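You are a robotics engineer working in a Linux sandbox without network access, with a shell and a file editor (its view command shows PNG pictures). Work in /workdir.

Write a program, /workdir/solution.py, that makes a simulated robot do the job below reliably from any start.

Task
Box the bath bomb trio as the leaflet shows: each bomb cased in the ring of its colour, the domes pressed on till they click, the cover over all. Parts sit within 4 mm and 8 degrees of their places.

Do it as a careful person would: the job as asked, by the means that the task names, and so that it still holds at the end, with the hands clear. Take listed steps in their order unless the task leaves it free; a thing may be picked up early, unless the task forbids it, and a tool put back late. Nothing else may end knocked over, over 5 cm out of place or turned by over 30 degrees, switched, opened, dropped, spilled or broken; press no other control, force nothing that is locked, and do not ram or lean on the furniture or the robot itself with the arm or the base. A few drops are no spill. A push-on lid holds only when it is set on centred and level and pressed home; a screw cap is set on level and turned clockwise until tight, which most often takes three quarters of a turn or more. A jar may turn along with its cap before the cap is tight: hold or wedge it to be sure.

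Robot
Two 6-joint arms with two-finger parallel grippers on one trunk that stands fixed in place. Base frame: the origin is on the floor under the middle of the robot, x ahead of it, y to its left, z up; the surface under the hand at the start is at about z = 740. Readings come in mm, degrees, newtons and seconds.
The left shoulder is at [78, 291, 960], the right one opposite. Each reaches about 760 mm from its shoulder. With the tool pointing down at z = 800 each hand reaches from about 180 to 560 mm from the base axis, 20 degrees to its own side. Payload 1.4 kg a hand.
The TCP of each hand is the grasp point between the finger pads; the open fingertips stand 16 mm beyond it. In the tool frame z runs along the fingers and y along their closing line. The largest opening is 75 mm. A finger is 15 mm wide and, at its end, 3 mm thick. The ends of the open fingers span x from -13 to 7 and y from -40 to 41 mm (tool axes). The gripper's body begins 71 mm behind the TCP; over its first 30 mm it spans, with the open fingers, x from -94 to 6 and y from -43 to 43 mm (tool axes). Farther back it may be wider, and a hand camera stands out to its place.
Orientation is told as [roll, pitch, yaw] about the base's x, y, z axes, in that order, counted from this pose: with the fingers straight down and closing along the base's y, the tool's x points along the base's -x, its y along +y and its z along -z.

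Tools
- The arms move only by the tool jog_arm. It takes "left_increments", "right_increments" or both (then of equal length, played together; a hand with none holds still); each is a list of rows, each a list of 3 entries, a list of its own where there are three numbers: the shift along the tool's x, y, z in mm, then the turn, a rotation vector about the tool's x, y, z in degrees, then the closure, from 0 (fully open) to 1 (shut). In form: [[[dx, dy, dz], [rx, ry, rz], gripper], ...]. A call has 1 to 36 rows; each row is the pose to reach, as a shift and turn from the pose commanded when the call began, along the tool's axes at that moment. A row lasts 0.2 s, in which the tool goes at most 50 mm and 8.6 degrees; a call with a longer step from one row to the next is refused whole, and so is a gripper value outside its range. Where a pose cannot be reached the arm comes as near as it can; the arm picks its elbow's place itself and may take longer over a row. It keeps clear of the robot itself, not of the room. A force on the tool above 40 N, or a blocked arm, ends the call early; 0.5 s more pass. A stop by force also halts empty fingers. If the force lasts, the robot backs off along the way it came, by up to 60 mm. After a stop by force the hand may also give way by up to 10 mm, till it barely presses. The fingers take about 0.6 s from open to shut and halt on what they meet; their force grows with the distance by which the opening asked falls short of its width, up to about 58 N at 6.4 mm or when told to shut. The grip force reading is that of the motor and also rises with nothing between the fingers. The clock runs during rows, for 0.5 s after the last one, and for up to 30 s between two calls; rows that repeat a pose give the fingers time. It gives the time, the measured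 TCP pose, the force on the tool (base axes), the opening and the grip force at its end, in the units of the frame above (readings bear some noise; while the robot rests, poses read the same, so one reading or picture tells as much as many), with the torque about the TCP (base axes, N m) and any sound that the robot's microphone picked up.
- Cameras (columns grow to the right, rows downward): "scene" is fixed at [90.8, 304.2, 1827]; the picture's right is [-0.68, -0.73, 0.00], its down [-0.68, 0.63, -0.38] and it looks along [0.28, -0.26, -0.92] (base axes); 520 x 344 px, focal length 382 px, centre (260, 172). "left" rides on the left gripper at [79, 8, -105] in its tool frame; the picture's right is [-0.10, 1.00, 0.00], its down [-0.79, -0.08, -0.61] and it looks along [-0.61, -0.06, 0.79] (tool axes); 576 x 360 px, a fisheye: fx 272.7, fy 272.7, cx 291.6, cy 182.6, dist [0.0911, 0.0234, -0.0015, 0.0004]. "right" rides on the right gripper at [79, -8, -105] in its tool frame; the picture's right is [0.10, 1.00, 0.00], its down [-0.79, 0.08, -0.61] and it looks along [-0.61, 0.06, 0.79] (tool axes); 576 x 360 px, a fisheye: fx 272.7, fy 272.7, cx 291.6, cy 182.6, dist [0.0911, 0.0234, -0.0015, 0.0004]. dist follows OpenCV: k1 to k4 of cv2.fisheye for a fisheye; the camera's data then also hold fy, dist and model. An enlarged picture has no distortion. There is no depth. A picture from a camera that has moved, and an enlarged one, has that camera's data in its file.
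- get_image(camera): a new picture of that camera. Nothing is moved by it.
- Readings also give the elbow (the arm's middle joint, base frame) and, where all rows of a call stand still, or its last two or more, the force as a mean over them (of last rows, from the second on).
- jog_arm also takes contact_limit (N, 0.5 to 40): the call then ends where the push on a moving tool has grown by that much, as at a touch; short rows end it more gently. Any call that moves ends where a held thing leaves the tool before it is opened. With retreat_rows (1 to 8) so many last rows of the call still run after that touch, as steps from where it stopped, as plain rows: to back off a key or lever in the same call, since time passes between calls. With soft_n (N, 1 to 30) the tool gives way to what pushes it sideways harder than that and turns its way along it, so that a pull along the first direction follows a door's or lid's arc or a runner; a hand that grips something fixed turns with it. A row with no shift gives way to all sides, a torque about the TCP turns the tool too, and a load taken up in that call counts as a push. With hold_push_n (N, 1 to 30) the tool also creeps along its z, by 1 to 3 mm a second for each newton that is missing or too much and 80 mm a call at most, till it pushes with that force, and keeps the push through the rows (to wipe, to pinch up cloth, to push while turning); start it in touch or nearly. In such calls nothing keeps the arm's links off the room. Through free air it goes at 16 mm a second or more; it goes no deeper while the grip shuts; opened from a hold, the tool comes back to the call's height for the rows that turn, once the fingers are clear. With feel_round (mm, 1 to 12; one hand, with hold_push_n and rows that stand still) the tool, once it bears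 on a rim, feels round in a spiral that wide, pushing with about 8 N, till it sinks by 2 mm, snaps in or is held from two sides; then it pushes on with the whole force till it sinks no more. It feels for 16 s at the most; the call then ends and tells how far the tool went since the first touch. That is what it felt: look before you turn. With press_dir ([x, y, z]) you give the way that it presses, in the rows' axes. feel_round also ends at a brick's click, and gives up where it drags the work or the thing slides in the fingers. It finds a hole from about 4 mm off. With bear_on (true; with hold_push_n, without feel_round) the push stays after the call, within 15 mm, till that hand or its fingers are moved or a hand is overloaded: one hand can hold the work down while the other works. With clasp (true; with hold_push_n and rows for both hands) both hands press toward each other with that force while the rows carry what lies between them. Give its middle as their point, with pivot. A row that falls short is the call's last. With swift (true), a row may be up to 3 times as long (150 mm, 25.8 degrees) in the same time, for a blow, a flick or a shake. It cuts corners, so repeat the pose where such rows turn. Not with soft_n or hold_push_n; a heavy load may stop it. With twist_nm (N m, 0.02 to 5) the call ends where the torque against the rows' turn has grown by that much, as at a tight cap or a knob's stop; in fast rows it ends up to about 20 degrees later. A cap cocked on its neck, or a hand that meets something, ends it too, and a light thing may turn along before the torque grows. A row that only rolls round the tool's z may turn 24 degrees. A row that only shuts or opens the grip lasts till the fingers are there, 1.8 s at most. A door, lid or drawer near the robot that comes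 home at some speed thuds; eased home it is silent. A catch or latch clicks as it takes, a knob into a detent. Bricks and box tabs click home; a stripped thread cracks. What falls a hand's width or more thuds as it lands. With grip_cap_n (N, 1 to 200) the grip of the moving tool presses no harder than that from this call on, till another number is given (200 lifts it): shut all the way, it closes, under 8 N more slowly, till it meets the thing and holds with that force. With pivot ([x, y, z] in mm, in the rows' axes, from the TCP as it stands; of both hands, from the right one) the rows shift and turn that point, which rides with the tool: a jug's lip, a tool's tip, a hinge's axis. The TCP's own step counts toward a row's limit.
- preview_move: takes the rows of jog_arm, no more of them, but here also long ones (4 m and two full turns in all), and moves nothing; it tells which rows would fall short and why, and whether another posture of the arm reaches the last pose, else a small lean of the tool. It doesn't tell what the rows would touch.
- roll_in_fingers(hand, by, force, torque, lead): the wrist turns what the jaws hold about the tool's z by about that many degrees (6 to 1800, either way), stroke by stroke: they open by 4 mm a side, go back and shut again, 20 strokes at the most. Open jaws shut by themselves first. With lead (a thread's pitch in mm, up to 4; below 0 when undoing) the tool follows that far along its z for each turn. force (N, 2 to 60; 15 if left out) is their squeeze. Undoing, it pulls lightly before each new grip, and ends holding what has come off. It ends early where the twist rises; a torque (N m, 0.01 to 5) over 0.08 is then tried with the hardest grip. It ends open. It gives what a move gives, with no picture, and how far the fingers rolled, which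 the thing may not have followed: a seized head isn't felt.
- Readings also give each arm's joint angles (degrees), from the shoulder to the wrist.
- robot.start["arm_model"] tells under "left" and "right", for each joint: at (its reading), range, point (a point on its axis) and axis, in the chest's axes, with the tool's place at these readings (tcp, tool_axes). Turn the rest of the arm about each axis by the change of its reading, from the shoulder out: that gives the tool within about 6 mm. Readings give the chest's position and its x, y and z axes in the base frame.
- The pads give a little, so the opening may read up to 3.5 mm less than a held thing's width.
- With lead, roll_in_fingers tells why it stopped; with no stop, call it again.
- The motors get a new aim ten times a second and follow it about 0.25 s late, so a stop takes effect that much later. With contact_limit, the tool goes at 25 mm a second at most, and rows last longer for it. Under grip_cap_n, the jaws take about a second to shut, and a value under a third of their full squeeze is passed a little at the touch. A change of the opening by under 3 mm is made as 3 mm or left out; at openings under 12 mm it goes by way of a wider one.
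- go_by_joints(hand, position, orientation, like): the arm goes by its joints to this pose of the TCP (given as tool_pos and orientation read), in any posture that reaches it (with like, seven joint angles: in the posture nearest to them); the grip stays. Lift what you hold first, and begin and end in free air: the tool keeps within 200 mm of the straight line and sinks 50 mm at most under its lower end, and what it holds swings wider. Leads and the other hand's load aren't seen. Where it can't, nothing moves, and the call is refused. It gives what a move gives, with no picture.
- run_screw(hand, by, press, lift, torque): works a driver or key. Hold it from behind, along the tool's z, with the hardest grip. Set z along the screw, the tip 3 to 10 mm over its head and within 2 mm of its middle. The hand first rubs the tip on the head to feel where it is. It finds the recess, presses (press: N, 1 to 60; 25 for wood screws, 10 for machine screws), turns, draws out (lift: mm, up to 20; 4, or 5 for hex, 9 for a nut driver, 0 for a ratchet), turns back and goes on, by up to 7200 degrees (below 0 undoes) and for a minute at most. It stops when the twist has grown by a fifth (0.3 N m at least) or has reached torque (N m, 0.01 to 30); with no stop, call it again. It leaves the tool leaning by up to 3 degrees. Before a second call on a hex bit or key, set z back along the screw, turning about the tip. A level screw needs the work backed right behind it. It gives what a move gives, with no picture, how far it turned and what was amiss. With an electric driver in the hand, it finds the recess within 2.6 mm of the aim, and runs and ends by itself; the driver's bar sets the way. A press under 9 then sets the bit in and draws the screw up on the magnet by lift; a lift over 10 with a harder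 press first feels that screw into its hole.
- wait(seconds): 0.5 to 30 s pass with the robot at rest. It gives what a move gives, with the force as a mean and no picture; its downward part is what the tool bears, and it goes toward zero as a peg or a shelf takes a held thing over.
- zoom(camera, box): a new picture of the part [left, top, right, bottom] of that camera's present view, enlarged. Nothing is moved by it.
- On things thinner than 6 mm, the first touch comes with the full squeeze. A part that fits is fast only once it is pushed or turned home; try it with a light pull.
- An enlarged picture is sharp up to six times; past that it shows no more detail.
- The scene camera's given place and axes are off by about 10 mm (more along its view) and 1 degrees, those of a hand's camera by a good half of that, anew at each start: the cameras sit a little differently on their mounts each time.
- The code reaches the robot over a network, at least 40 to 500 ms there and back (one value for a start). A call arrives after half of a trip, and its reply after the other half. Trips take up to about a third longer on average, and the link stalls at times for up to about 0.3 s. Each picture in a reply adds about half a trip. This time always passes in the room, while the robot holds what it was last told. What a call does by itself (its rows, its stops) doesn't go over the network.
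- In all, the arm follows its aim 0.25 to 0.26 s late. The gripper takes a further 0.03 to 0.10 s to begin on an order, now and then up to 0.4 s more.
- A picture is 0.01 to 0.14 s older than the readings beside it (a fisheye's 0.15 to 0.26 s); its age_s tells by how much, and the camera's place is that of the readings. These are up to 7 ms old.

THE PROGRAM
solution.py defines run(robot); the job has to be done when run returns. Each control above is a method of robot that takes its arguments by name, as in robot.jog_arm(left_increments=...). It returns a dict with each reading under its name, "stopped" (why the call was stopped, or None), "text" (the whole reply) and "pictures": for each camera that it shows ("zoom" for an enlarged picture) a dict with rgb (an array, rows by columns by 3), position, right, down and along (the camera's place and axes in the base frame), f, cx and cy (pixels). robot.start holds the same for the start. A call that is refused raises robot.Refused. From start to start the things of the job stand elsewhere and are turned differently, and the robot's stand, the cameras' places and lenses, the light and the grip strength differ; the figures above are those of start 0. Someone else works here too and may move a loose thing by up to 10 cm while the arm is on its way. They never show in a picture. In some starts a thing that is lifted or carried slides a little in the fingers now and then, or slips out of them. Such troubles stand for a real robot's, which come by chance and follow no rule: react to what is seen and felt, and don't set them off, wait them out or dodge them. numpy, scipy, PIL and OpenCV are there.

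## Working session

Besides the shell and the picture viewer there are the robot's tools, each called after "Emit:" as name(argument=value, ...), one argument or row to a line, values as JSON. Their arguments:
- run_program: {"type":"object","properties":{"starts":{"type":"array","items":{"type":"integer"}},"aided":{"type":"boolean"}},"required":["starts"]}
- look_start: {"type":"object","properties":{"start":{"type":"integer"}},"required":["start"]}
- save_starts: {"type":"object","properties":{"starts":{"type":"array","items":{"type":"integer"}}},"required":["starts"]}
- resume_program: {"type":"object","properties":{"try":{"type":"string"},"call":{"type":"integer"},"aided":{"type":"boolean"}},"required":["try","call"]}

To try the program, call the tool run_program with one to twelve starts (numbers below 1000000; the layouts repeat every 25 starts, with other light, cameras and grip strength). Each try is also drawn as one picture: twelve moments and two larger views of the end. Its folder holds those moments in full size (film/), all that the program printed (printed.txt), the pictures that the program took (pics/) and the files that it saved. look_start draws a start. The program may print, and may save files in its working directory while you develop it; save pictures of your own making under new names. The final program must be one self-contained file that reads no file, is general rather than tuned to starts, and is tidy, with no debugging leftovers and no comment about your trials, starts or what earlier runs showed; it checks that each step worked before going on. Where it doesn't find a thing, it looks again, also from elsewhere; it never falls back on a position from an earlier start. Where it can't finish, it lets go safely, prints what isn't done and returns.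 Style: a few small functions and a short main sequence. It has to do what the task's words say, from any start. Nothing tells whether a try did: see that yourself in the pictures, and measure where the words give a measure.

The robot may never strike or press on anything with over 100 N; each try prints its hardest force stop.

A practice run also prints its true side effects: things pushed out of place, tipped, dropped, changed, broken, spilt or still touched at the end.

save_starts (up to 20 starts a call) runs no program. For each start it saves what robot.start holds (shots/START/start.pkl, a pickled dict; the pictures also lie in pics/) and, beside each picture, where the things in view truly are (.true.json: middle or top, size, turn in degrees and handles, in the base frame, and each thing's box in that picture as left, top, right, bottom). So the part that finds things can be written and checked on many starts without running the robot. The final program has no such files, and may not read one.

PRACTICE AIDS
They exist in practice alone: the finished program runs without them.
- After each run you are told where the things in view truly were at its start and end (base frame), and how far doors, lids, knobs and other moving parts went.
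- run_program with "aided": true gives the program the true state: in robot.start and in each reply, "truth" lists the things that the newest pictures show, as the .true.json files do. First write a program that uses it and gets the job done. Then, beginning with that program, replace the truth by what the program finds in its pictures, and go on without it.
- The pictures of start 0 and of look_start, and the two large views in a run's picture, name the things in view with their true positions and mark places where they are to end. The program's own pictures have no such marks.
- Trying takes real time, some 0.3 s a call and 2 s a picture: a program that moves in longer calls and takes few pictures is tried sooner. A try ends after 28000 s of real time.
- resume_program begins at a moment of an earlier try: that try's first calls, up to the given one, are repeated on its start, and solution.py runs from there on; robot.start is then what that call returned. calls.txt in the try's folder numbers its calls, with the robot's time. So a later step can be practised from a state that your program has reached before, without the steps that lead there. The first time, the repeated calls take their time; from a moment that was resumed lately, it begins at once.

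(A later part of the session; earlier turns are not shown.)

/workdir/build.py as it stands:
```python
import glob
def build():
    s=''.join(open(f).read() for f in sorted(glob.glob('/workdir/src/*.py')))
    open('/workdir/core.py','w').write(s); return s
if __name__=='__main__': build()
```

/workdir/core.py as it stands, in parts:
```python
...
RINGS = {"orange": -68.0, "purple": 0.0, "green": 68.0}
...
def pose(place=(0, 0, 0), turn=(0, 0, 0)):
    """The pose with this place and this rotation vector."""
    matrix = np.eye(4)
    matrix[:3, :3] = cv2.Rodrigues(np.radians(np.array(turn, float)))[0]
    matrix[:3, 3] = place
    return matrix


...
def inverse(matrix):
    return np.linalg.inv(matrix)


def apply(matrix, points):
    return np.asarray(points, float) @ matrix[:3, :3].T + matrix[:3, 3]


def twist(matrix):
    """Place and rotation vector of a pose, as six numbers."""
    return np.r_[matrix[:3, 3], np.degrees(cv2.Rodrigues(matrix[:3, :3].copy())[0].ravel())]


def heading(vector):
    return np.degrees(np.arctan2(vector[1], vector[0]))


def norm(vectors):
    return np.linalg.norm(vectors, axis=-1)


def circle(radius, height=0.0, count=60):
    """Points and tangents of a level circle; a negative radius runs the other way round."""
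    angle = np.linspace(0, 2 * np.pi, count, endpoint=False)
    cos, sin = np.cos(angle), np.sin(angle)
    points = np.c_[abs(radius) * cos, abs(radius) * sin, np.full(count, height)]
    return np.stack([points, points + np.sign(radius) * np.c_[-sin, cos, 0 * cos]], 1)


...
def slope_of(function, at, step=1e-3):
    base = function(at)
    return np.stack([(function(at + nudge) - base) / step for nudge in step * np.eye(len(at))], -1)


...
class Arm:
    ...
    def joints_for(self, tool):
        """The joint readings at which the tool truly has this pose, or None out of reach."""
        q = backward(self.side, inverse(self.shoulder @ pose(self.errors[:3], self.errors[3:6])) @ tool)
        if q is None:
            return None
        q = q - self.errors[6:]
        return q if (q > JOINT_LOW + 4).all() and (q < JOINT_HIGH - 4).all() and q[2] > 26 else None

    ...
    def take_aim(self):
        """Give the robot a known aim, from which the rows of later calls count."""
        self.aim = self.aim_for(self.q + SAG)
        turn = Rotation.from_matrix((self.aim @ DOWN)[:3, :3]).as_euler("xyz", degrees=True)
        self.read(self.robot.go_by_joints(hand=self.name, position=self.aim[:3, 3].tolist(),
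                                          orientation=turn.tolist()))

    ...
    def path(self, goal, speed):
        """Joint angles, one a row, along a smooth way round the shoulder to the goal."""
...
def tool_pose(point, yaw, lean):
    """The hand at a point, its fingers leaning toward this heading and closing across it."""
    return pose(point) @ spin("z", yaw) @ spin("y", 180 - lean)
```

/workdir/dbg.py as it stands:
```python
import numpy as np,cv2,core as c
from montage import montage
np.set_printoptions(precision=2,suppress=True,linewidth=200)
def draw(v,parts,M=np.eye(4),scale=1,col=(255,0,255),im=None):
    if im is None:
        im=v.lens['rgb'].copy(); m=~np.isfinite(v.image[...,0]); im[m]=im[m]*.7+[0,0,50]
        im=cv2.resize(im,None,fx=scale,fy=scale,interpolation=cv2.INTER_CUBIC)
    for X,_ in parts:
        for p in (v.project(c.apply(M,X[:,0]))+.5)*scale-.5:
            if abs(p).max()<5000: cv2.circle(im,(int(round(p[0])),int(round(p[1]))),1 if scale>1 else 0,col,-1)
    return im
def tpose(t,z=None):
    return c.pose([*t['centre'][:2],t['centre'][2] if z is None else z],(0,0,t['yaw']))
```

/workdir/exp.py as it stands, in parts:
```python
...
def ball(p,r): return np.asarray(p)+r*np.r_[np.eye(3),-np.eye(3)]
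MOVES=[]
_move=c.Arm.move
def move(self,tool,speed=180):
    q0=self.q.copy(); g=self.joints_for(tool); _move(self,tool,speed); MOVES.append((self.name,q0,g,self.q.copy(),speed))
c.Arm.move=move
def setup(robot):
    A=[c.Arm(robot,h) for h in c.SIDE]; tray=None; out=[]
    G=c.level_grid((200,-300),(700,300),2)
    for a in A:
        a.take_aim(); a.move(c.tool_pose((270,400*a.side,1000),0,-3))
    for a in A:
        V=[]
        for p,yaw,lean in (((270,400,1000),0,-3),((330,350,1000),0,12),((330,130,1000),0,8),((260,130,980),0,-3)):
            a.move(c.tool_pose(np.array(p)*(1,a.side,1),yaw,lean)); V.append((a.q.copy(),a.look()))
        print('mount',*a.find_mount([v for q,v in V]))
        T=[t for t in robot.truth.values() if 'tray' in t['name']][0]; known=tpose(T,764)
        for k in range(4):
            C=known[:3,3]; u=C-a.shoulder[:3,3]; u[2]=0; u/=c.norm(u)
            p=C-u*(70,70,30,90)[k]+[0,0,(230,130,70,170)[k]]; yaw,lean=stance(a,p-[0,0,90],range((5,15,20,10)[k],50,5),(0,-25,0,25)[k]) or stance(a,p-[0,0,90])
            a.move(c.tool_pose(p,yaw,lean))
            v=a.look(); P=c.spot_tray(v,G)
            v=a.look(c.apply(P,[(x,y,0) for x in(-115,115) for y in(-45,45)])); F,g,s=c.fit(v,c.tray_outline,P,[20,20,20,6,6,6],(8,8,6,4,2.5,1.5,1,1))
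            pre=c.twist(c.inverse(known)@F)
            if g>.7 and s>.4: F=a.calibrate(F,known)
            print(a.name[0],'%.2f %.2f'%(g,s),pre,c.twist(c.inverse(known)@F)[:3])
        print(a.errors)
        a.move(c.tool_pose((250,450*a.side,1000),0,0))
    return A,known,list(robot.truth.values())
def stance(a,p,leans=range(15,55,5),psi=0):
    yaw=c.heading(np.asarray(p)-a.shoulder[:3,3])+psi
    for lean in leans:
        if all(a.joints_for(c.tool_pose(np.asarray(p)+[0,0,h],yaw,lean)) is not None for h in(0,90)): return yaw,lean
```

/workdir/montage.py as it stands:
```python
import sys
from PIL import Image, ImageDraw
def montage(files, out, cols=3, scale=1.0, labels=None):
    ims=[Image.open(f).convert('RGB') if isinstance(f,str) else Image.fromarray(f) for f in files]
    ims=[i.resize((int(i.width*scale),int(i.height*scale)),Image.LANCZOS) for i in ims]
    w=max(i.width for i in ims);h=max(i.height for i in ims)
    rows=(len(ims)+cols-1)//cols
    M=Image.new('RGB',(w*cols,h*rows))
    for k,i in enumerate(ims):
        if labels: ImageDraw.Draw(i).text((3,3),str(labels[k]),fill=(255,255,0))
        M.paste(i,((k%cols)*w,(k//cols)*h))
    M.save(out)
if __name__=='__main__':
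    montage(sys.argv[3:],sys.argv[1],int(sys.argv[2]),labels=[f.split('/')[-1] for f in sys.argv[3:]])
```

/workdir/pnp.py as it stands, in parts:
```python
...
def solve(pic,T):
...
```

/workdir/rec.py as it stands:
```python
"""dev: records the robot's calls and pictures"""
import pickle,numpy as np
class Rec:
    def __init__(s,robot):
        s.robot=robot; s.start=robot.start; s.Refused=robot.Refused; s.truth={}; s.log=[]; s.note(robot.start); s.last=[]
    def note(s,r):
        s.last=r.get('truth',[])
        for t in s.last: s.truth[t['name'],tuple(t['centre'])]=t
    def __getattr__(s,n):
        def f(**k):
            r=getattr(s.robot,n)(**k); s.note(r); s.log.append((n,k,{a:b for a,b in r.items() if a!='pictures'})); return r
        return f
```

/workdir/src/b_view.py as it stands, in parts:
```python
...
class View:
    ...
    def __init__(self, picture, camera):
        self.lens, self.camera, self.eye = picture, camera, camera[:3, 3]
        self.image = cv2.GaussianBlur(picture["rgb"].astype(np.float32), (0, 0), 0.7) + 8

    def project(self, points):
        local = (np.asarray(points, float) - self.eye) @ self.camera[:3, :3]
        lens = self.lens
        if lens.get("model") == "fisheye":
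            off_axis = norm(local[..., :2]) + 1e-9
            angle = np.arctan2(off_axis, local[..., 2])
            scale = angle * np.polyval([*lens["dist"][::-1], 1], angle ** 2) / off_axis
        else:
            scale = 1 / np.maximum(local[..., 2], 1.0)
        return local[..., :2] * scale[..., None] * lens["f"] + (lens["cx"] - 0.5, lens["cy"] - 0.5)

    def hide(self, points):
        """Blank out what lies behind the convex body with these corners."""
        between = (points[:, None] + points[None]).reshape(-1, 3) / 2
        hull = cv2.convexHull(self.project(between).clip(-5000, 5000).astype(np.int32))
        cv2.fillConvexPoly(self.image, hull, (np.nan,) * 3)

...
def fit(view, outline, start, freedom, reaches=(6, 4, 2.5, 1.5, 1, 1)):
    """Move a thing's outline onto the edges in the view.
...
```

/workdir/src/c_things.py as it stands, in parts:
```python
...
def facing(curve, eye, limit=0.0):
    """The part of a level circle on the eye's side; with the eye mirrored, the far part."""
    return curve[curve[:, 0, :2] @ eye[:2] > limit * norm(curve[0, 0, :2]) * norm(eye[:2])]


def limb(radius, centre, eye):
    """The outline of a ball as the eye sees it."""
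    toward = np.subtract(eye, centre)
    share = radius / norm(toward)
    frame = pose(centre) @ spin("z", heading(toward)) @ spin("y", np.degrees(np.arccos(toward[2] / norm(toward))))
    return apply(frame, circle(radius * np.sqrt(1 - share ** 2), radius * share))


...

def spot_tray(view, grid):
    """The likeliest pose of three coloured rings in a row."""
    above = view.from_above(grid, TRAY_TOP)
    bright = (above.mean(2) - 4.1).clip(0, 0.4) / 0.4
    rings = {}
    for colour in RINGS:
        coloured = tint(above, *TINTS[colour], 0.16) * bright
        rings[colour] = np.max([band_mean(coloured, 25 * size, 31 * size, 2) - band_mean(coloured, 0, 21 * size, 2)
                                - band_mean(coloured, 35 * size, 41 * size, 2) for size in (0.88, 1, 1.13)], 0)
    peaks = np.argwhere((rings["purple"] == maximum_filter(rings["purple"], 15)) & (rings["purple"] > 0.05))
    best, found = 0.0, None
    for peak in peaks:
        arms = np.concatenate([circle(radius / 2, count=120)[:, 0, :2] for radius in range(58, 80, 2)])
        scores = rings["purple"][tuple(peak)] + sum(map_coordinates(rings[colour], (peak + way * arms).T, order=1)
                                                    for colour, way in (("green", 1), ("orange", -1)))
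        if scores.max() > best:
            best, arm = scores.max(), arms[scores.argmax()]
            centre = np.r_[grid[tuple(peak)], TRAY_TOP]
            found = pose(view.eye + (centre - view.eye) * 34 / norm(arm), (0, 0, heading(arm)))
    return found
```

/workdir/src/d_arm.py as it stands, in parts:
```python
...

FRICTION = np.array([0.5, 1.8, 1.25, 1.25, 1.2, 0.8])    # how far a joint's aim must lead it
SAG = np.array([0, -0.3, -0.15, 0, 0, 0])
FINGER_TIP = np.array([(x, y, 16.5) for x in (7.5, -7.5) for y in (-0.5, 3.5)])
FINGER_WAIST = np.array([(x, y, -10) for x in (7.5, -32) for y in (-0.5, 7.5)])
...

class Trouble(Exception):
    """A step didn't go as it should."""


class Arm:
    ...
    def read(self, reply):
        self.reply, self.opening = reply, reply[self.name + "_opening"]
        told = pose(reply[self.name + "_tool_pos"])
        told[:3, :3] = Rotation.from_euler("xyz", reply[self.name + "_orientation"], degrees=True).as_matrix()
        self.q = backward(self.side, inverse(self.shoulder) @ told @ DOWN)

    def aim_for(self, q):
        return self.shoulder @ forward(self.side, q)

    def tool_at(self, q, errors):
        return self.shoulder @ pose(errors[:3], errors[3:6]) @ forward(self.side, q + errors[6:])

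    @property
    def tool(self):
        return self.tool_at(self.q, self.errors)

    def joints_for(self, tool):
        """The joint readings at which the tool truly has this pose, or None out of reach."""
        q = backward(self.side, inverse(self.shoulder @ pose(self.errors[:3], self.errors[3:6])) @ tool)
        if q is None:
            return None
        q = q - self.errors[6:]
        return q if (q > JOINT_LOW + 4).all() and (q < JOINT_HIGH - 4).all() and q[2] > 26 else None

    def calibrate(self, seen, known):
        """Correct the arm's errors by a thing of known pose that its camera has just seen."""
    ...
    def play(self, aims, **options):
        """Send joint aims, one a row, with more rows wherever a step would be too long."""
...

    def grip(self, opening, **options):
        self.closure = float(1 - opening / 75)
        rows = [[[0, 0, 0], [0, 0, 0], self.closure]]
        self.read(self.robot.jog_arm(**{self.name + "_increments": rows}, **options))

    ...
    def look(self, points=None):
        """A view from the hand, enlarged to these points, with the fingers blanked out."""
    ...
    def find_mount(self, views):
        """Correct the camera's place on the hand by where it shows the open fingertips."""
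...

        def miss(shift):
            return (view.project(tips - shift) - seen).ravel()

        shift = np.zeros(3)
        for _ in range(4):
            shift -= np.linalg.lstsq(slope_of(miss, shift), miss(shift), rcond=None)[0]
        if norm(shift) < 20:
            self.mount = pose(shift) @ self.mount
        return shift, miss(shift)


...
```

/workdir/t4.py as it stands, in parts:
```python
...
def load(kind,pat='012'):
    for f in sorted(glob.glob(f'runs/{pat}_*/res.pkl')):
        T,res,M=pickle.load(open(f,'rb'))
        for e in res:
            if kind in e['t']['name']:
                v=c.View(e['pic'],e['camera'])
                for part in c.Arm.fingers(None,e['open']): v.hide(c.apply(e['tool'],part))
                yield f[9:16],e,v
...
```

```bash
cd /workdir && cat > solution.py <<'E'
import sys; sys.path.insert(0,'/workdir')
from exp import *
def run(robot):
    robot=Rec(robot); A=[c.Arm(robot,h) for h in c.SIDE]; rng=np.random.default_rng(int(robot.start['left_tool_pos'][0]*10))
    for a in A: a.take_aim(); a.move(c.tool_pose((270,430*a.side,1000),0,0))
    try:
      for a in A:
        for r in (270,350,430,510,570,620,400,300):
            ang=rng.uniform(-45,10)*a.side; p=a.shoulder[:3,3]*[1,1,0]+r*np.array([np.cos(np.radians(ang)),np.sin(np.radians(ang)),0])+[0,0,880]
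            if r>500: p=a.shoulder[:3,3]*[1,1,0]+r*np.array([np.cos(.35),a.side*np.sin(.35),0])+[0,0,880]
            st=stance(a,p-[0,0,20],psi=rng.uniform(-40,40))
            if not st: continue
            for d in ([0,0,70],[0,0,25],[*rng.normal(0,3,2),5],[*rng.normal(0,3,2),0],[*rng.normal(0,2,2),0],[0,0,70]):
                a.move(c.tool_pose(p+d,*st))
        a.move(c.tool_pose((270,430*a.side,1000),0,0))
      a=A[0]
      if robot.start['left_tool_pos'][0]==295.3:
        a.move(c.tool_pose((280,280,900),0,0))
        for r in(130,160,190,220):
          for lean in(0,15):
            t=c.twist(c.inverse(a.aim)@c.tool_pose((60+r,280,780),0,lean)).tolist()
            x=robot.preview_move(left_increments=[[t[:3],t[3:],0]]); print(r,lean,a.joints_for(c.tool_pose((60+r,280,780),0,lean)),x['text'][:260])
        print(x.keys())
    finally: pickle.dump((MOVES,),open('res.pkl','wb'))
E
```

```text
(no output)
```

Emit:
run_program(
  starts=[0,7,20,13],
)

```text
start 0: the program ran to its end; ended at 266 s after 111 calls; force stops 0; side effects: none; picture: runs/013_start0/film.png
truly, at the start (base frame, mm): gift tray middle [363.0, -28.0, 755.0], turned -154.0 degrees; case cup middle [295.0, 159.0, 760.0], turned 153.0 degrees; small bath bomb middle [576.0, 327.0, 762.0], turned 104.0 degrees; case cup middle [345.0, 434.0, 757.0], turned 153.0 degrees; small bath bomb middle [444.0, 347.0, 768.0], turned 59.0 degrees; case cup middle [309.0, 319.0, 760.0], turned 38.0 degrees; small bath bomb middle [399.0, 180.0, 772.0], turned -90.0 degrees; ribboned cover middle [552.0, -366.0, 788.0], turned -170.0 degrees; case dome middle [327.0, -163.0, 762.0], turned 105.0 degrees; case dome middle [307.0, -260.0, 762.0], turned 80.0 degrees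; case dome middle [352.0, -363.0, 762.0], turned 115.0 degrees; bath bomb board middle [399.0, -10.0, 747.0], turned -90.0 degrees; bath bomb leaflet middle [697.0, 21.0, 873.0], turned -85.0 degrees
truly, at the end (base frame, mm): gift tray middle [363.0, -28.0, 755.0], turned -154.0 degrees; case cup middle [295.0, 159.0, 760.0], turned 153.0 degrees; small bath bomb middle [576.0, 327.0, 762.0], turned 104.0 degrees; case cup middle [345.0, 434.0, 757.0], turned 153.0 degrees; small bath bomb middle [444.0, 347.0, 768.0], turned 59.0 degrees; case cup middle [309.0, 319.0, 760.0], turned 38.0 degrees; small bath bomb middle [399.0, 180.0, 772.0], turned -90.0 degrees; ribboned cover middle [552.0, -366.0, 788.0], turned -170.0 degrees; case dome middle [327.0, -163.0, 762.0], turned 105.0 degrees; case dome middle [307.0, -260.0, 762.0], turned 80.0 degrees; case dome middle [352.0, -363.0, 762.0], turned 115.0 degrees; bath bomb board middle [399.0, -10.0, 747.0], turned -90.0 degrees
130 0 [  6.56   1.36 156.23  22.41  90.     6.56] left hand would fall short: row 1 (row 1: the arm would meet the robot's body; short by 62.0 mm and 0.0 degrees; no clear posture reaches the last pose from here; it does with the tool turned by [-11.0, 11.0, 0.0] degrees about the base axes)
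130 15 [  8.78 -16.28 168.87  12.58  92.26   8.49] left hand would fall short: row 1 (row 1: the arm would meet the robot's body; short by 85.0 mm and 8.0 degrees; no clear posture reaches the last pose from here; it does with the tool turned by [-20.0, 21.0, -5.0] degrees about the base axes)
160 0 [  5.6    7.26 149.55  23.19  90.     5.6 ] every row is in reach
160 15 [  7.15  -7.46 163.02   9.55  91.85   6.91] left hand would fall short: row 1 (row 1: the arm would meet the robot's body; short by 19.0 mm and 2.0 degrees; no clear posture reaches the last pose from here; it does with the tool turned by [-10.0, 11.0, -3.0] degrees about the base axes)
190 0 [  4.89  12.63 142.6   24.77  90.     4.89] every row is in reach
190 15 [  6.03  -0.35 156.75   8.69  91.56   5.82] every row is in reach
220 0 [  4.33  17.7  135.36  26.95  90.     4.33] every row is in reach
220 15 [  5.21   5.76 150.14   9.16  91.35   5.03] every row is in reach
dict_keys(['stopped', 'text', 'every row is in reach', 'pictures'])

start 7: the program ran to its end; ended at 249 s after 102 calls; force stops 0; side effects: none; picture: runs/013_start7/film.png
truly, at the start (base frame, mm): gift tray middle [497.0, -106.0, 755.0], turned -89.0 degrees; case cup middle [361.0, -90.0, 760.0], turned -121.0 degrees; small bath bomb middle [567.0, 218.0, 768.0], turned -152.0 degrees; case cup middle [330.0, 166.0, 760.0], turned 68.0 degrees; small bath bomb middle [344.0, 254.0, 768.0], turned -115.0 degrees; case cup middle [624.0, 330.0, 754.0], turned 158.0 degrees; small bath bomb middle [396.0, 91.0, 768.0], turned -179.0 degrees; ribboned cover middle [589.0, -465.0, 788.0], turned -48.0 degrees; case dome middle [376.0, -218.0, 762.0], turned -124.0 degrees; case dome middle [338.0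, -377.0, 762.0], turned 58.0 degrees; case dome middle [392.0, -473.0, 762.0], turned 27.0 degrees; bath bomb board middle [447.0, -107.0, 747.0], turned -89.0 degrees
truly, at the end (base frame, mm): gift tray middle [497.0, -106.0, 755.0], turned -89.0 degrees; case cup middle [361.0, -90.0, 760.0], turned -121.0 degrees; small bath bomb middle [567.0, 218.0, 768.0], turned -152.0 degrees; case cup middle [330.0, 166.0, 760.0], turned 68.0 degrees; small bath bomb middle [344.0, 254.0, 768.0], turned -115.0 degrees; case cup middle [624.0, 330.0, 754.0], turned 158.0 degrees; small bath bomb middle [396.0, 91.0, 768.0], turned -179.0 degrees; ribboned cover middle [589.0, -465.0, 788.0], turned -48.0 degrees; case dome middle [376.0, -218.0, 762.0], turned -124.0 degrees; case dome middle [338.0, -377.0, 762.0], turned 58.0 degrees; case dome middle [392.0, -473.0, 762.0], turned 27.0 degrees; bath bomb board middle [447.0, -107.0, 747.0], turned -89.0 degrees

start 20: the program ran to its end; ended at 255 s after 102 calls; force stops 0; side effects: none; picture: runs/013_start20/film.png
truly, at the start (base frame, mm): gift tray middle [376.0, -105.0, 755.0], turned -90.0 degrees; case cup middle [220.0, -18.0, 760.0], turned -116.0 degrees; small bath bomb middle [249.0, 260.0, 768.0], turned 173.0 degrees; case cup middle [525.0, 257.0, 754.0], turned 148.0 degrees; small bath bomb middle [253.0, 131.0, 768.0], turned 68.0 degrees; case cup middle [475.0, 172.0, 760.0], turned -91.0 degrees; small bath bomb middle [294.0, 32.0, 768.0], turned -9.0 degrees; ribboned cover middle [452.0, -498.0, 788.0], turned 65.0 degrees; case dome middle [249.0, -130.0, 762.0], turned 32.0 degrees; case dome middle [309.0, -355.0, 762.0], turned 98.0 degrees; case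 dome middle [201.0, -573.0, 756.0], turned -2.0 degrees; bath bomb board middle [326.0, -105.0, 747.0], turned -90.0 degrees; bath bomb leaflet middle [659.0, -130.0, 873.0], turned -75.0 degrees
truly, at the end (base frame, mm): gift tray middle [376.0, -105.0, 755.0], turned -90.0 degrees; case cup middle [220.0, -18.0, 760.0], turned -116.0 degrees; small bath bomb middle [249.0, 260.0, 768.0], turned 173.0 degrees; case cup middle [525.0, 257.0, 754.0], turned 148.0 degrees; small bath bomb middle [253.0, 131.0, 768.0], turned 68.0 degrees; case cup middle [475.0, 172.0, 760.0], turned -91.0 degrees; small bath bomb middle [294.0, 32.0, 768.0], turned -9.0 degrees; ribboned cover middle [452.0, -498.0, 788.0], turned 65.0 degrees; case dome middle [249.0, -130.0, 762.0], turned 32.0 degrees; case dome middle [309.0, -355.0, 762.0], turned 98.0 degrees; case dome middle [201.0, -573.0, 756.0], turned -2.0 degrees; bath bomb board middle [326.0, -105.0, 747.0], turned -90.0 degrees

start 13: the program ran to its end; ended at 243 s after 96 calls; force stops 0; side effects: none; picture: runs/013_start13/film.png
truly, at the start (base frame, mm): gift tray middle [460.0, 52.0, 755.0], turned 121.0 degrees; case cup middle [597.0, 214.0, 760.0], turned -95.0 degrees; small bath bomb middle [426.0, 290.0, 768.0], turned 134.0 degrees; case cup middle [634.0, 319.0, 760.0], turned -85.0 degrees; small bath bomb middle [596.0, 422.0, 768.0], turned 54.0 degrees; case cup middle [682.0, 470.0, 757.0], turned -13.0 degrees; small bath bomb middle [504.0, 236.0, 772.0], turned -91.0 degrees; ribboned cover middle [666.0, -303.0, 788.0], turned -162.0 degrees; case dome middle [406.0, -136.0, 762.0], turned 109.0 degrees; case dome middle [387.0, -233.0, 762.0], turned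 -97.0 degrees; case dome middle [440.0, -397.0, 760.0], turned 71.0 degrees; bath bomb board middle [501.0, 46.0, 747.0], turned -91.0 degrees
truly, at the end (base frame, mm): gift tray middle [460.0, 52.0, 755.0], turned 121.0 degrees; case cup middle [597.0, 214.0, 760.0], turned -95.0 degrees; small bath bomb middle [426.0, 290.0, 768.0], turned 134.0 degrees; case cup middle [634.0, 319.0, 760.0], turned -85.0 degrees; small bath bomb middle [596.0, 422.0, 768.0], turned 54.0 degrees; case cup middle [682.0, 470.0, 757.0], turned -13.0 degrees; small bath bomb middle [504.0, 236.0, 772.0], turned -91.0 degrees; ribboned cover middle [666.0, -303.0, 788.0], turned -162.0 degrees; case dome middle [406.0, -136.0, 762.0], turned 109.0 degrees; case dome middle [387.0, -233.0, 762.0], turned -97.0 degrees; case dome middle [440.0, -397.0, 760.0], turned 71.0 degrees
```

```bash
cd /workdir && cat > mv2.py <<'E'
from dbg import *
import pickle,glob,sys
D={}
for f in sorted(glob.glob(f'runs/{sys.argv[1]}_*/res.pkl')):
    M=pickle.load(open(f,'rb'))[-1]
    for h in c.SIDE: D[f[14:16],h[0]]=[m for m in M if m[0]==h and m[2] is not None and abs(m[3]-m[2]).max()<3.5]
S=lambda a:np.sin(np.radians(a))
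for j in range(6):
  print('joint',j+1)
  for k,M in D.items():
    q=np.array([m[2] for m in M]); d=np.array([m[2]-m[1] for m in M])[:,j]; e=np.array([m[3]-m[2] for m in M])[:,j]; s=np.sign(d)
    l4=(240*S(q[:,1:4].sum(1))*.5)/100; l3=(245*S(q[:,1]+q[:,2]-14))/100+l4*.7; l2=264*S(q[:,1])/100+l3*.7
    L=[0*l2,l2,l3,l4,0*l2,0*l2][j]; L=L-[0,2.5,2.5,.3,0,0][j]
    o=[]
    for m in (abs(d)>2.5,(abs(d)>.15)&(abs(d)<2.5)):
        X=np.c_[np.ones(len(d)),s,L,L*s][m]; co=np.linalg.lstsq(X,e[m],rcond=None)[0]; o+=[m.sum(),co,(e[m]-X@co).std().round(2)]
    if j in(1,2,3) or k[1]=='l': print('  ',k,*o)
E
python3 mv2.py 013
```

```text
joint 1
   ('0/', 'l') 9 [-0.   -0.11  0.    0.  ] 0.08 26 [ 0.03 -0.03  0.    0.  ] 0.06
   ('13', 'l') 9 [ 0.02 -0.05  0.    0.  ] 0.09 20 [ 0.03 -0.04  0.    0.  ] 0.06
   ('20', 'l') 9 [ 0.02 -0.08  0.    0.  ] 0.1 25 [-0.01 -0.05  0.    0.  ] 0.08
   ('7/', 'l') 8 [-0.02 -0.09  0.    0.  ] 0.04 21 [-0.03 -0.08  0.    0.  ] 0.09
joint 2
   ('0/', 'l') 16 [-0.17  0.51  0.17 -0.36] 0.22 30 [-0.02  0.38  0.01 -0.36] 0.21
   ('0/', 'r') 17 [-0.22  0.32  0.06 -0.45] 0.29 30 [-0.2   0.43  0.07 -0.41] 0.2
   ('13', 'l') 15 [-0.12  0.33  0.19 -0.28] 0.21 33 [-0.08  0.33  0.05 -0.33] 0.18
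   ('13', 'r') 17 [-0.18  0.32  0.08 -0.34] 0.17 23 [-0.2   0.42  0.12 -0.43] 0.2
   ('20', 'l') 14 [-0.14  0.46  0.09 -0.3 ] 0.21 29 [-0.05  0.41  0.05 -0.37] 0.22
   ('20', 'r') 15 [-0.09  0.34  0.33 -0.05] 0.37 33 [-0.07  0.31  0.09 -0.39] 0.26
   ('7/', 'l') 17 [-0.21  0.28  0.15 -0.24] 0.26 29 [ 0.    0.23 -0.03 -0.31] 0.2
   ('7/', 'r') 14 [-0.06  0.35  0.31 -0.15] 0.24 32 [-0.01  0.24  0.02 -0.39] 0.19
joint 3
   ('0/', 'l') 36 [ 0.07  0.3   0.   -0.22] 0.32 13 [-0.12  0.22  0.09  0.24] 0.2
   ('0/', 'r') 35 [ 0.08  0.13  0.9  -0.5 ] 0.31 14 [ 0.1   0.16  0.79 -0.3 ] 0.21
   ('13', 'l') 34 [ 0.04  0.32  0.45 -0.73] 0.34 14 [-0.04  0.26  0.58  0.27] 0.23
   ('13', 'r') 29 [ 0.12  0.36  0.54 -0.46] 0.28 14 [0.18 0.2  0.93 1.23] 0.23
   ('20', 'l') 34 [ 0.13  0.21 -0.63  0.43] 0.38 15 [ 0.04  0.13 -0.55  1.51] 0.21
   ('20', 'r') 33 [-0.24  0.48  0.89 -1.02] 0.52 14 [ 0.08  0.04 -0.09  0.68] 0.21
   ('7/', 'l') 36 [-0.02  0.34  0.95 -0.64] 0.51 12 [0.13 0.27 0.71 0.53] 0.37
   ('7/', 'r') 35 [ 0.08  0.26 -0.44  0.39] 0.3 13 [-0.05  0.14 -0.05  0.74] 0.23
joint 4
   ('0/', 'l') 35 [-0.01 -0.2  -0.18 -0.36] 0.21 15 [ 0.09 -0.18 -0.05 -0.26] 0.17
   ('0/', 'r') 35 [-0.04 -0.   -0.52 -0.5 ] 0.24 13 [ 0.07  0.17 -0.67 -0.59] 0.18
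   ('13', 'l') 33 [ 0.05  0.02  0.03 -0.11] 0.27 14 [0.06 0.08 0.44 0.48] 0.2
   ('13', 'r') 29 [-0.06 -0.16  0.01  0.16] 0.22 10 [ 0.04 -0.04  0.26 -0.26] 0.17
   ('20', 'l') 33 [-0.   -0.1   0.17  0.18] 0.27 15 [0.07 0.01 0.4  0.75] 0.21
   ('20', 'r') 33 [ 0.17  0.1  -0.15 -0.49] 0.43 14 [ 0.   -0.04  0.1  -0.18] 0.16
   ('7/', 'l') 32 [ 0.02  0.02 -0.51  0.89] 0.33 13 [0.08 0.17 0.46 0.25] 0.24
   ('7/', 'r') 32 [ 0.03 -0.2   0.48  0.13] 0.28 16 [ 0.07 -0.14 -0.09 -0.04] 0.14
joint 5
   ('0/', 'l') 8 [-0.03 -0.07  0.    0.  ] 0.1 14 [-0.   -0.06  0.    0.  ] 0.1
   ('13', 'l') 7 [0.07 0.13 0.   0.  ] 0.08 20 [0.01 0.08 0.   0.  ] 0.1
   ('20', 'l') 9 [ 0.05 -0.09  0.    0.  ] 0.15 16 [-0.   -0.08  0.    0.  ] 0.11
   ('7/', 'l') 7 [0.02 0.   0.   0.  ] 0.04 16 [-0.02  0.08  0.    0.  ] 0.14
joint 6
   ('0/', 'l') 10 [ 0.01 -0.18  0.    0.  ] 0.11 24 [ 0.01 -0.06  0.    0.  ] 0.13
   ('13', 'l') 10 [0.1  0.02 0.   0.  ] 0.09 24 [0.03 0.09 0.   0.  ] 0.13
   ('20', 'l') 9 [-0.07 -0.21  0.    0.  ] 0.08 27 [ 0.   -0.15  0.    0.  ] 0.1
   ('7/', 'l') 9 [-0.05 -0.2   0.    0.  ] 0.05 25 [-0.03 -0.08  0.    0.  ] 0.14
```

```bash
cd /workdir && python3 - <<'E'
p='src/d_arm.py'; s=open(p).read()
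s=s.replace('''FRICTION = np.array([0.5, 1.8, 1.25, 1.25, 1.2, 0.8])    # how far a joint's aim must lead it
SAG = np.array([0, -0.3, -0.15, 0, 0, 0])
''','''SAG = np.array([0, -0.2, -0.2, 0, 0, 0])    # a joint's aim, less its angle, where nothing pulls at it
''')
s=s.replace('''class Trouble(''','''def friction(q):
    """How far each joint's aim must lead it before it moves; the shoulder's grows with its load."""
    upper, fore, hand = np.sin(np.radians(np.cumsum(q[1:4]) - (0, 14, 0)))
    return np.array([0.55, 0.55 + 0.97 * upper + 0.63 * fore + 0.22 * hand, 1.03, 1.28, 1.2, 0.88])


class Trouble(''')
a=s.index("    def move(self"); b=s.index("    def grip(self")
s=s[:a]+'''    def follow(self, way):
        """Go through these joint angles, each joint's aim leading it by its friction, and come to rest."""
        way = np.array([self.q, *way])
        lead, aims = (way[-1] - self.q).clip(-0.1, 0.1) * 10, []
        for before, q in zip(way, way[1:]):
            lead = (lead + 10 * (q - before)).clip(-1, 1)
            aims.append(q + SAG + friction(q) * lead)
        rest = way[-1] + SAG
        self.play([aims[0] - way[1] + way[0], *aims, aims[-1], aims[-1], (aims[-1] + rest) / 2, rest])

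    def move(self, tool, speed=180):
        goal = self.joints_for(tool)
        if goal is None:
            raise Trouble(f"the {self.name} hand can't reach there")
        self.follow(self.path(goal, speed))
        if abs(self.q - goal).max() > 4:
            raise Trouble(f"the {self.name} arm fell short")

    def settle(self, held, point, across=0.7, up=1.5):
        """Bring a point of the tool closely to a place, moving as few joints as will do."""
        def miss(q):
            return apply(self.tool_at(q, self.errors), held) - point

        for _ in range(5):
            off, slope = miss(self.q), slope_of(miss, self.q)
            if norm(off[:2]) < across and abs(off[2]) < up:
                break
            joints, axes = ([3, 4], 2) if abs(off[2]) < up else ([1, 3, 4], 3)
            step = np.zeros(6)
            step[joints] = -np.linalg.lstsq(slope[:axes, joints], off[:axes], rcond=None)[0].clip(-2, 2)
            self.follow([self.q + step * (abs(step) > 0.1)])

'''+s[b:]
s=s.replace('''        def miss(shift):
            return (view.project(tips - shift) - seen).ravel()

        shift = np.zeros(3)
        for _ in range(4):
            shift -= np.linalg.lstsq(slope_of(miss, shift), miss(shift), rcond=None)[0]
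        if norm(shift) < 20:
            self.mount = pose(shift) @ self.mount
        return shift, miss(shift)
''','''        def shifted(change):
            return self.mount @ pose(change[:3], (0, 0, change[3]))

        def miss(change):
            view.camera = shifted(change)
            return (view.project(tips) - seen).ravel()

        change = np.zeros(4)
        for _ in range(4):
            change -= np.linalg.solve(slope_of(miss, change), miss(change))
        if norm(change[:3]) < 25 and abs(change[3]) < 3:
            self.mount = shifted(change)
        return change
''')
open(p,'w').write(s)
p='src/b_view.py'; s=open(p).read()
s=s.replace('''        self.lens, self.camera, self.eye = picture, camera, camera[:3, 3]
''','''        self.lens, self.camera = picture, camera
''').replace('''    def project(self, points):''','''    @property
    def eye(self):
        return self.camera[:3, 3]

    def project(self, points):''')
open(p,'w').write(s)
p='src/c_things.py'; s=open(p).read()
s=s.replace('''def spot_tray(''','''def cup_outline(eye):
    return [(facing(circle(26.2, 0, 90), -eye), WHITE), (circle(-23.9, 0, 90), WHITE)]


def dome_outline(eye):
    return [(facing(circle(29.4, 0, 120), eye, 0.2), GOLD), (facing(circle(-29.4, 5, 120), eye, 0.2), GOLD),
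            (facing(circle(29.4, 5, 120), -eye, 0.2), GOLD * 1.5)]


def bomb_outline(colour):
    return lambda eye: [(limb(22.45, (0, 0, 0), eye), HUES[colour])]


def spot_tray(''').replace('''TINTS =''','''WHITE = np.array([1.5, 0, 1.5])
GOLD = np.array([1.5, 1.5, -3])
HUES = {"orange": np.array([2.5, -1, -1.5]), "purple": np.array([1.5, -3, 1.5]), "green": np.array([-0.5, 2.5, -2])}
TINTS =''')
open(p,'w').write(s)
p='exp.py'; s=open(p).read()
s=s.replace("print('mount',*a.find_mount([v for q,v in V]))","log('mount',a.find_mount([v for q,v in V]))").replace("            print(a.name[0],'%.2f","            log(a.name[0],'%.2f").replace("print(a.errors)","log(a.errors)")
s=s.replace("MOVES=[]\n","""MOVES=[]
def log(*a):
    with open('log.txt','a') as f: print(*a,file=f)
""")
s+='''
PINCH=np.array([1,0,10.])
def at(point,st,held=PINCH):
    t=c.tool_pose((0,0,0),*st); t[:3,3]=point-c.apply(t,held); return t
N=[0]
def shot(v,ol,Z,tag):
    N[0]+=1; cv2.imwrite('d%02d_%s.png'%(N[0],tag),draw(v,ol(c.apply(c.inverse(Z),v.eye)),Z)[::-1,::-1,::-1])
def measure(a,ol,P,tag,r=45,free=(10,10,10,5,5,.1),reaches=(12,10,8,6,4,2.5,1.5,1,1),hide=()):
    v=a.look(ball(P[:3,3],r))
    for h in hide: v.hide(h)
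    best=None
    for d in [(0,0,0)]+[(x,y,0) for x in(-9,0,9) for y in(-9,0,9) if x or y]:
        o=c.fit(v,ol,c.pose(d)@P,free,reaches)
        if best is None or o[1]>best[1]: best=o
        if best[1]>.7: break
    Z,g,s=best; log(' ',tag,'%.2f %.2f'%(g,s),Z[:3,3],c.twist(Z@c.inverse(P))[3:5],'moved',Z[:3,3]-P[:3,3]); shot(v,ol,Z,tag); return Z
def see_tray(a,known,hide=(),P=None):
    P=known if P is None else P
    v=a.look(c.apply(P,[(x,y,0) for x in(-105,105) for y in(-36,36)]))
    for h in hide: v.hide(h)
    F,g,s=c.fit(v,c.tray_outline,P,[10,10,10,2,2,2],(8,6,4,2.5,1.5,1,1)); shot(v,c.tray_outline,F,'tray')
    pre=c.twist(c.inverse(known)@F); F=a.calibrate(F,known); log('  tray %.2f %.2f'%(g,s),pre); return F
def truth(robot,a,name,near):
    robot.get_image(camera=a.name)
    T=[t for t in robot.last if name in t['name']]
    if not T: return None
    t=min(T,key=lambda t:c.norm(np.array(t['centre'])-near)); return t['centre'],t['tilt'],t['foot_top_z']
def hull(P,r,z0,z1): return c.apply(P,np.r_[c.circle(r,z0,12)[:,0],c.circle(r,z1,12)[:,0]])
def pick(a,ol,P,dz,st,cap,tag,free=(10,10,10,5,5,.1)):
    a.move(at(np.r_[P[:2,3],880],st))
    for h in(60,22):
        a.move(at(P[:3,3]+[0,0,dz+h],st)); P=measure(a,ol,P,tag,free=free)
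    a.move(at(P[:3,3]+[0,0,dz],st),60); a.settle(PINCH,P[:3,3]+[0,0,dz],1.2,1.2)
    P=measure(a,ol,P,tag,free=free); log('  in tool',c.apply(c.inverse(a.tool),P[:3,3]+[0,0,dz]))
    H=c.inverse(a.tool)@P
    a.grip(0,grip_cap_n=cap); log('  grip',a.opening,a.reply[a.name+'_grasp_force'])
    a.move(c.pose((0,0,70))@a.tool,80); log('  grip',a.opening,a.reply[a.name+'_grasp_force'])
    P=measure(a,ol,a.tool@H,tag+'held',free=free); return c.inverse(a.tool)@P
'''
open(p,'w').write(s)
E
python3 build.py; cat > solution.py <<'E'
import sys; sys.path.insert(0,'/workdir')
from exp import *
def run(robot):
    robot=Rec(robot); A,tray,T=setup(robot); a=A[0]
    try:
      for t,col in zip([t for t in T if 'cup' in t['name']],c.RINGS):
        P=c.pose([*t['centre'][:2],t['centre'][2]+14]); ring=c.apply(tray,(c.RINGS[col],0,0))
        lean=max(stance(a,P[:3,3])[1],stance(a,ring)[1]); st=stance(a,P[:3,3],[lean]); log('cup',t['centre'],t['tilt'],st)
        H=pick(a,c.cup_outline,P,-3,st,15,'cup')
        st=stance(a,ring,[lean]); a.move(at(np.r_[c.apply(a.tool,PINCH)[:2],870],(c.heading(-a.tool[:3,0]),lean))); a.move(at(np.r_[ring[:2],870],st))
        for h in(60,30):
            a.move(at(ring+[0,0,12+h],st,H[:3,3])); H=c.inverse(a.tool)@measure(a,c.cup_outline,a.tool@H,'held')
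            F=see_tray(a,tray,[hull(a.tool@H,28,0,-26)]); ring=c.apply(F,(c.RINGS[col],0,0))
        a.move(at(ring+[0,0,15],st,H[:3,3]),60); a.settle(H[:3,3],ring+[0,0,15]); log('  at',c.apply(a.tool,H[:3,3])-ring,truth(robot,a,'cup',ring))
        a.grip(64); log('  open',a.opening,truth(robot,a,'cup',ring),ring)
        a.move(c.pose((0,0,50))@a.tool,60); a.grip(75)
        Z=measure(a,c.cup_outline,c.pose(ring+[0,0,12]),'seated'); F=see_tray(a,tray); log('  rel',c.twist(c.inverse(F)@Z)[:3],truth(robot,a,'cup',ring))
        a.move(c.pose((0,0,50))@a.tool)
      a.move(c.tool_pose((250,450,1000),0,0))
    finally: pickle.dump((T,robot.log,MOVES),open('res.pkl','wb'))
E
```

```text
(no output)
```

Emit:
run_program(
  starts=[0],
  aided=true,
)

```text
start 0: the program ran to its end; ended at 262 s after 148 calls; force stops 0; side effects: none; picture: runs/014_start0/film.png
truly, at the start (base frame, mm): gift tray middle [363.0, -28.0, 755.0], turned -154.0 degrees; case cup middle [295.0, 159.0, 760.0], turned 153.0 degrees; small bath bomb middle [576.0, 327.0, 762.0], turned 104.0 degrees; case cup middle [345.0, 434.0, 757.0], turned 153.0 degrees; small bath bomb middle [444.0, 347.0, 768.0], turned 59.0 degrees; case cup middle [309.0, 319.0, 760.0], turned 38.0 degrees; small bath bomb middle [399.0, 180.0, 772.0], turned -90.0 degrees; ribboned cover middle [552.0, -366.0, 788.0], turned -170.0 degrees; case dome middle [327.0, -163.0, 762.0], turned 105.0 degrees; case dome middle [307.0, -260.0, 762.0], turned 80.0 degrees; case dome middle [352.0, -363.0, 762.0], turned 115.0 degrees; bath bomb board middle [399.0, -10.0, 747.0], turned -90.0 degrees; bath bomb leaflet middle [697.0, 21.0, 873.0], turned -85.0 degrees
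truly, at the end (base frame, mm): gift tray middle [363.0, -27.0, 755.0], turned -154.0 degrees; case cup middle [423.0, 3.0, 766.0], turned 146.0 degrees; small bath bomb middle [576.0, 327.0, 762.0], turned 104.0 degrees; case cup middle [357.0, -26.0, 770.0], turned 82.0 degrees; small bath bomb middle [444.0, 347.0, 768.0], turned 59.0 degrees; case cup middle [301.0, -55.0, 767.0], turned -14.0 degrees; small bath bomb middle [399.0, 180.0, 772.0], turned -90.0 degrees; ribboned cover middle [552.0, -366.0, 788.0], turned -170.0 degrees; case dome middle [327.0, -163.0, 762.0], turned 105.0 degrees; case dome middle [307.0, -260.0, 762.0], turned 80.0 degrees; case dome middle [352.0, -363.0, 762.0], turned 115.0 degrees
```

```bash
cd /workdir && cat runs/014_start0/log.txt
```

```text
mount [-0.88  2.    1.31  0.71]
l 1.00 1.00 [-0.42  4.35  5.14  1.03  1.13 -1.69] [-0.   -0.01 -0.  ]
l 1.00 1.00 [ 0.37  0.86  0.03  0.21 -0.06  0.22] [-0.03  0.03  0.  ]
l 1.00 0.96 [ 1.09 -0.52 -0.47 -0.05  0.06  0.3 ] [ 0.21 -0.14 -0.25]
l 1.00 1.00 [ 0.67  0.28 -0.54 -0.22 -0.05  0.06] [ 0.26  0.24 -0.22]
[ 5.34  1.04  1.94  0.6  -0.24  0.32 -0.    0.33  0.35  0.33 -1.2   1.33]
mount [-0.57 -0.81 -2.36  0.14]
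r 1.00 1.00 [ 1.09 10.97  2.87  1.27  0.28 -3.33] [ 0.01 -0.01  0.  ]
r 1.00 1.00 [-0.3  -4.19 -1.03  0.04 -0.01 -0.25] [ 0.09 -0.35 -0.25]
r 1.00 0.98 [ 1.3   0.39 -0.61 -0.31  0.06  0.13] [ 0.22  0.13 -0.24]
r 1.00 0.94 [-0.41  1.16  0.39 -0.26  0.01 -0.05] [-0.22  0.52  0.17]
[ 4.42 -3.11  0.78 -0.9  -0.61  0.09 -0.    0.25  0.12 -0.57 -2.67 -2.98]
cup [295.0, 159.0, 760.0] 0 (np.float64(-30.96375653207352), 15)
  cup 0.95 1.00 [296.12 158.4  771.3 ] [0.41 0.04] moved [ 1.12 -0.6  -2.7 ]
  cup 0.97 1.00 [295.74 158.47 771.86] [-0.05 -0.08] moved [-0.37  0.07  0.55]
  cup 0.79 1.00 [295.64 158.23 772.17] [0.02 0.08] moved [-0.11 -0.25  0.31]
  in tool [ 1.02 -0.04  9.49]
  grip 50.5 9.0
  grip 50.5 9.0
  cupheld 0.72 0.79 [298.75 155.95 840.18] [-0.76 -1.59] moved [ 2.52 -2.07 -2.97]
  held 0.62 0.74 [419.35   5.85 837.72] [0.29 0.34] moved [-3.03  2.96  4.8 ]
  tray 1.00 0.86 [-0.    0.45 -0.09  0.08  0.1   0.05]
  held 0.66 0.79 [425.94  -0.09 797.08] [-0.28 -0.36] moved [ 3.   -2.92 -4.8 ]
  tray 1.00 0.82 [ 0.27  0.23 -0.17  0.1   0.11  0.04]
  at [ 1.02 -1.06 14.89] ([422.0, 4.0, 770.0], 1, [755.0, 785.0])
  open 63.6 ([423.0, 3.0, 766.0], 0, [752.0, 780.0]) [424.03   1.68 764.01]
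  seated 0.96 1.00 [423.9    0.95 777.17] [ 0.08 -0.08] moved [-0.13 -0.73  1.16]
  tray 0.78 1.00 [ 0.41  0.05 -0.05 -0.02  0.07 -0.01]
  rel [-67.68   0.64  13.12] ([423.0, 3.0, 766.0], 0, [752.0, 780.0])
cup [345.0, 434.0, 757.0] 14 (np.float64(25.18175714984179), 15)
  cup 0.85 1.00 [344.82 439.28 769.39] [-12.93   0.26] moved [-0.18  5.28 -1.61]
  cup 0.84 1.00 [344.5  438.79 770.13] [-0.01 -0.08] moved [-0.32 -0.49  0.75]
  cup 0.81 1.00 [344.88 438.52 770.4 ] [0.   0.07] moved [ 0.38 -0.26  0.26]
  in tool [ 0.7  -0.    9.07]
  grip 50.4 9.9
  grip 50.5 10.3
  cupheld 0.57 0.82 [349.01 440.81 836.84] [ 0.26 -1.43] moved [ 3.1   2.2  -3.25]
  held 0.67 0.82 [362.58 -27.07 833.94] [0.05 0.02] moved [-0.07  0.04  0.07]
  tray 0.74 0.88 [ 0.75 -0.02  0.32  0.07  0.02 -0.03]
  held 0.68 0.82 [361.53 -26.36 803.82] [-0.   -0.03] moved [-0.02  0.11  0.15]
  tray 0.72 0.77 [ 1.01 -0.3   0.05  0.17 -0.02 -0.13]
  at [ 1.14 -0.92 16.12] ([357.0, -24.0, 772.0], 20, [749.0, 794.0])
  open 64.5 ([357.0, -25.0, 770.0], 19, [746.0, 793.0]) [362.42 -28.08 764.03]
  seated 0.96 1.00 [362.41 -28.93 780.22] [ 6.09 18.09] moved [-0.   -0.85  4.19]
  tray 0.58 0.99 [ 0.49 -0.47  0.12 -0.04 -0.01  0.  ]
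  rel [ 0.65  0.84 16.12] ([357.0, -25.0, 770.0], 19, [746.0, 793.0])
cup [309.0, 319.0, 760.0] 0 (np.float64(4.363511391661926), 15)
  cup 0.93 1.00 [308.24 317.76 770.89] [0.34 0.5 ] moved [-0.76 -1.24 -3.11]
  cup 0.90 1.00 [307.82 317.66 771.84] [ 0.05 -0.01] moved [-0.42 -0.1   0.95]
  cup 0.93 1.00 [308.12 317.27 771.92] [ 0.06 -0.07] moved [ 0.29 -0.4   0.08]
  in tool [-0.48 -0.36  9.32]
  grip 50.7 9.2
  grip 50.7 9.2
  cupheld 0.61 0.81 [311.03 316.81 840.71] [-2.07 -2.49] moved [ 2.1  -0.45 -1.65]
  held 0.57 0.78 [300.64 -56.34 832.04] [-0.91  0.03] moved [ 0.11 -0.2  -1.16]
  tray 0.48 0.87 [-0.49 -0.5   0.59  0.13  0.02  0.1 ]
  held 0.57 0.76 [300.03 -55.13 803.88] [ 0.22 -0.03] moved [-0.13  0.27  0.3 ]
  tray 0.42 0.79 [-0.41 -0.55  0.13  0.14  0.05  0.14]
  at [ 0.43 -1.43 16.42] ([301.0, -54.0, 770.0], 1, [755.0, 785.0])
  open 64.1 ([301.0, -55.0, 767.0], 7, [749.0, 786.0]) [302.   -57.57 764.05]
  seated 0.97 1.00 [302.64 -59.23 778.91] [6.11 2.15] moved [ 0.64 -1.66  2.86]
  tray 0.33 1.00 [0.52 0.15 0.3  0.51 0.08 0.  ]
  rel [67.6   1.69 14.85] ([301.0, -55.0, 767.0], 7, [749.0, 786.0])
```

```bash
cd /workdir && cat > sh.py <<'E'
import sys,glob
from montage import montage
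run=glob.glob(f'/workdir/runs/{sys.argv[1]}')[0]
F=[sorted(glob.glob(f'{run}/d{int(n):02d}_*.png')+glob.glob(f'{run}/d{int(n):03d}_*.png'))[0] for n in sys.argv[2].split(',')]
montage(F,'/workdir/v/a.png',cols=int(sys.argv[3]) if len(sys.argv)>3 else 3,scale=float(sys.argv[4]) if len(sys.argv)>4 else .8,labels=[f.split('/')[-1] for f in F])
E
python3 sh.py 014_start0 3,4,7,8,14,29
```

```text
(no output)
```

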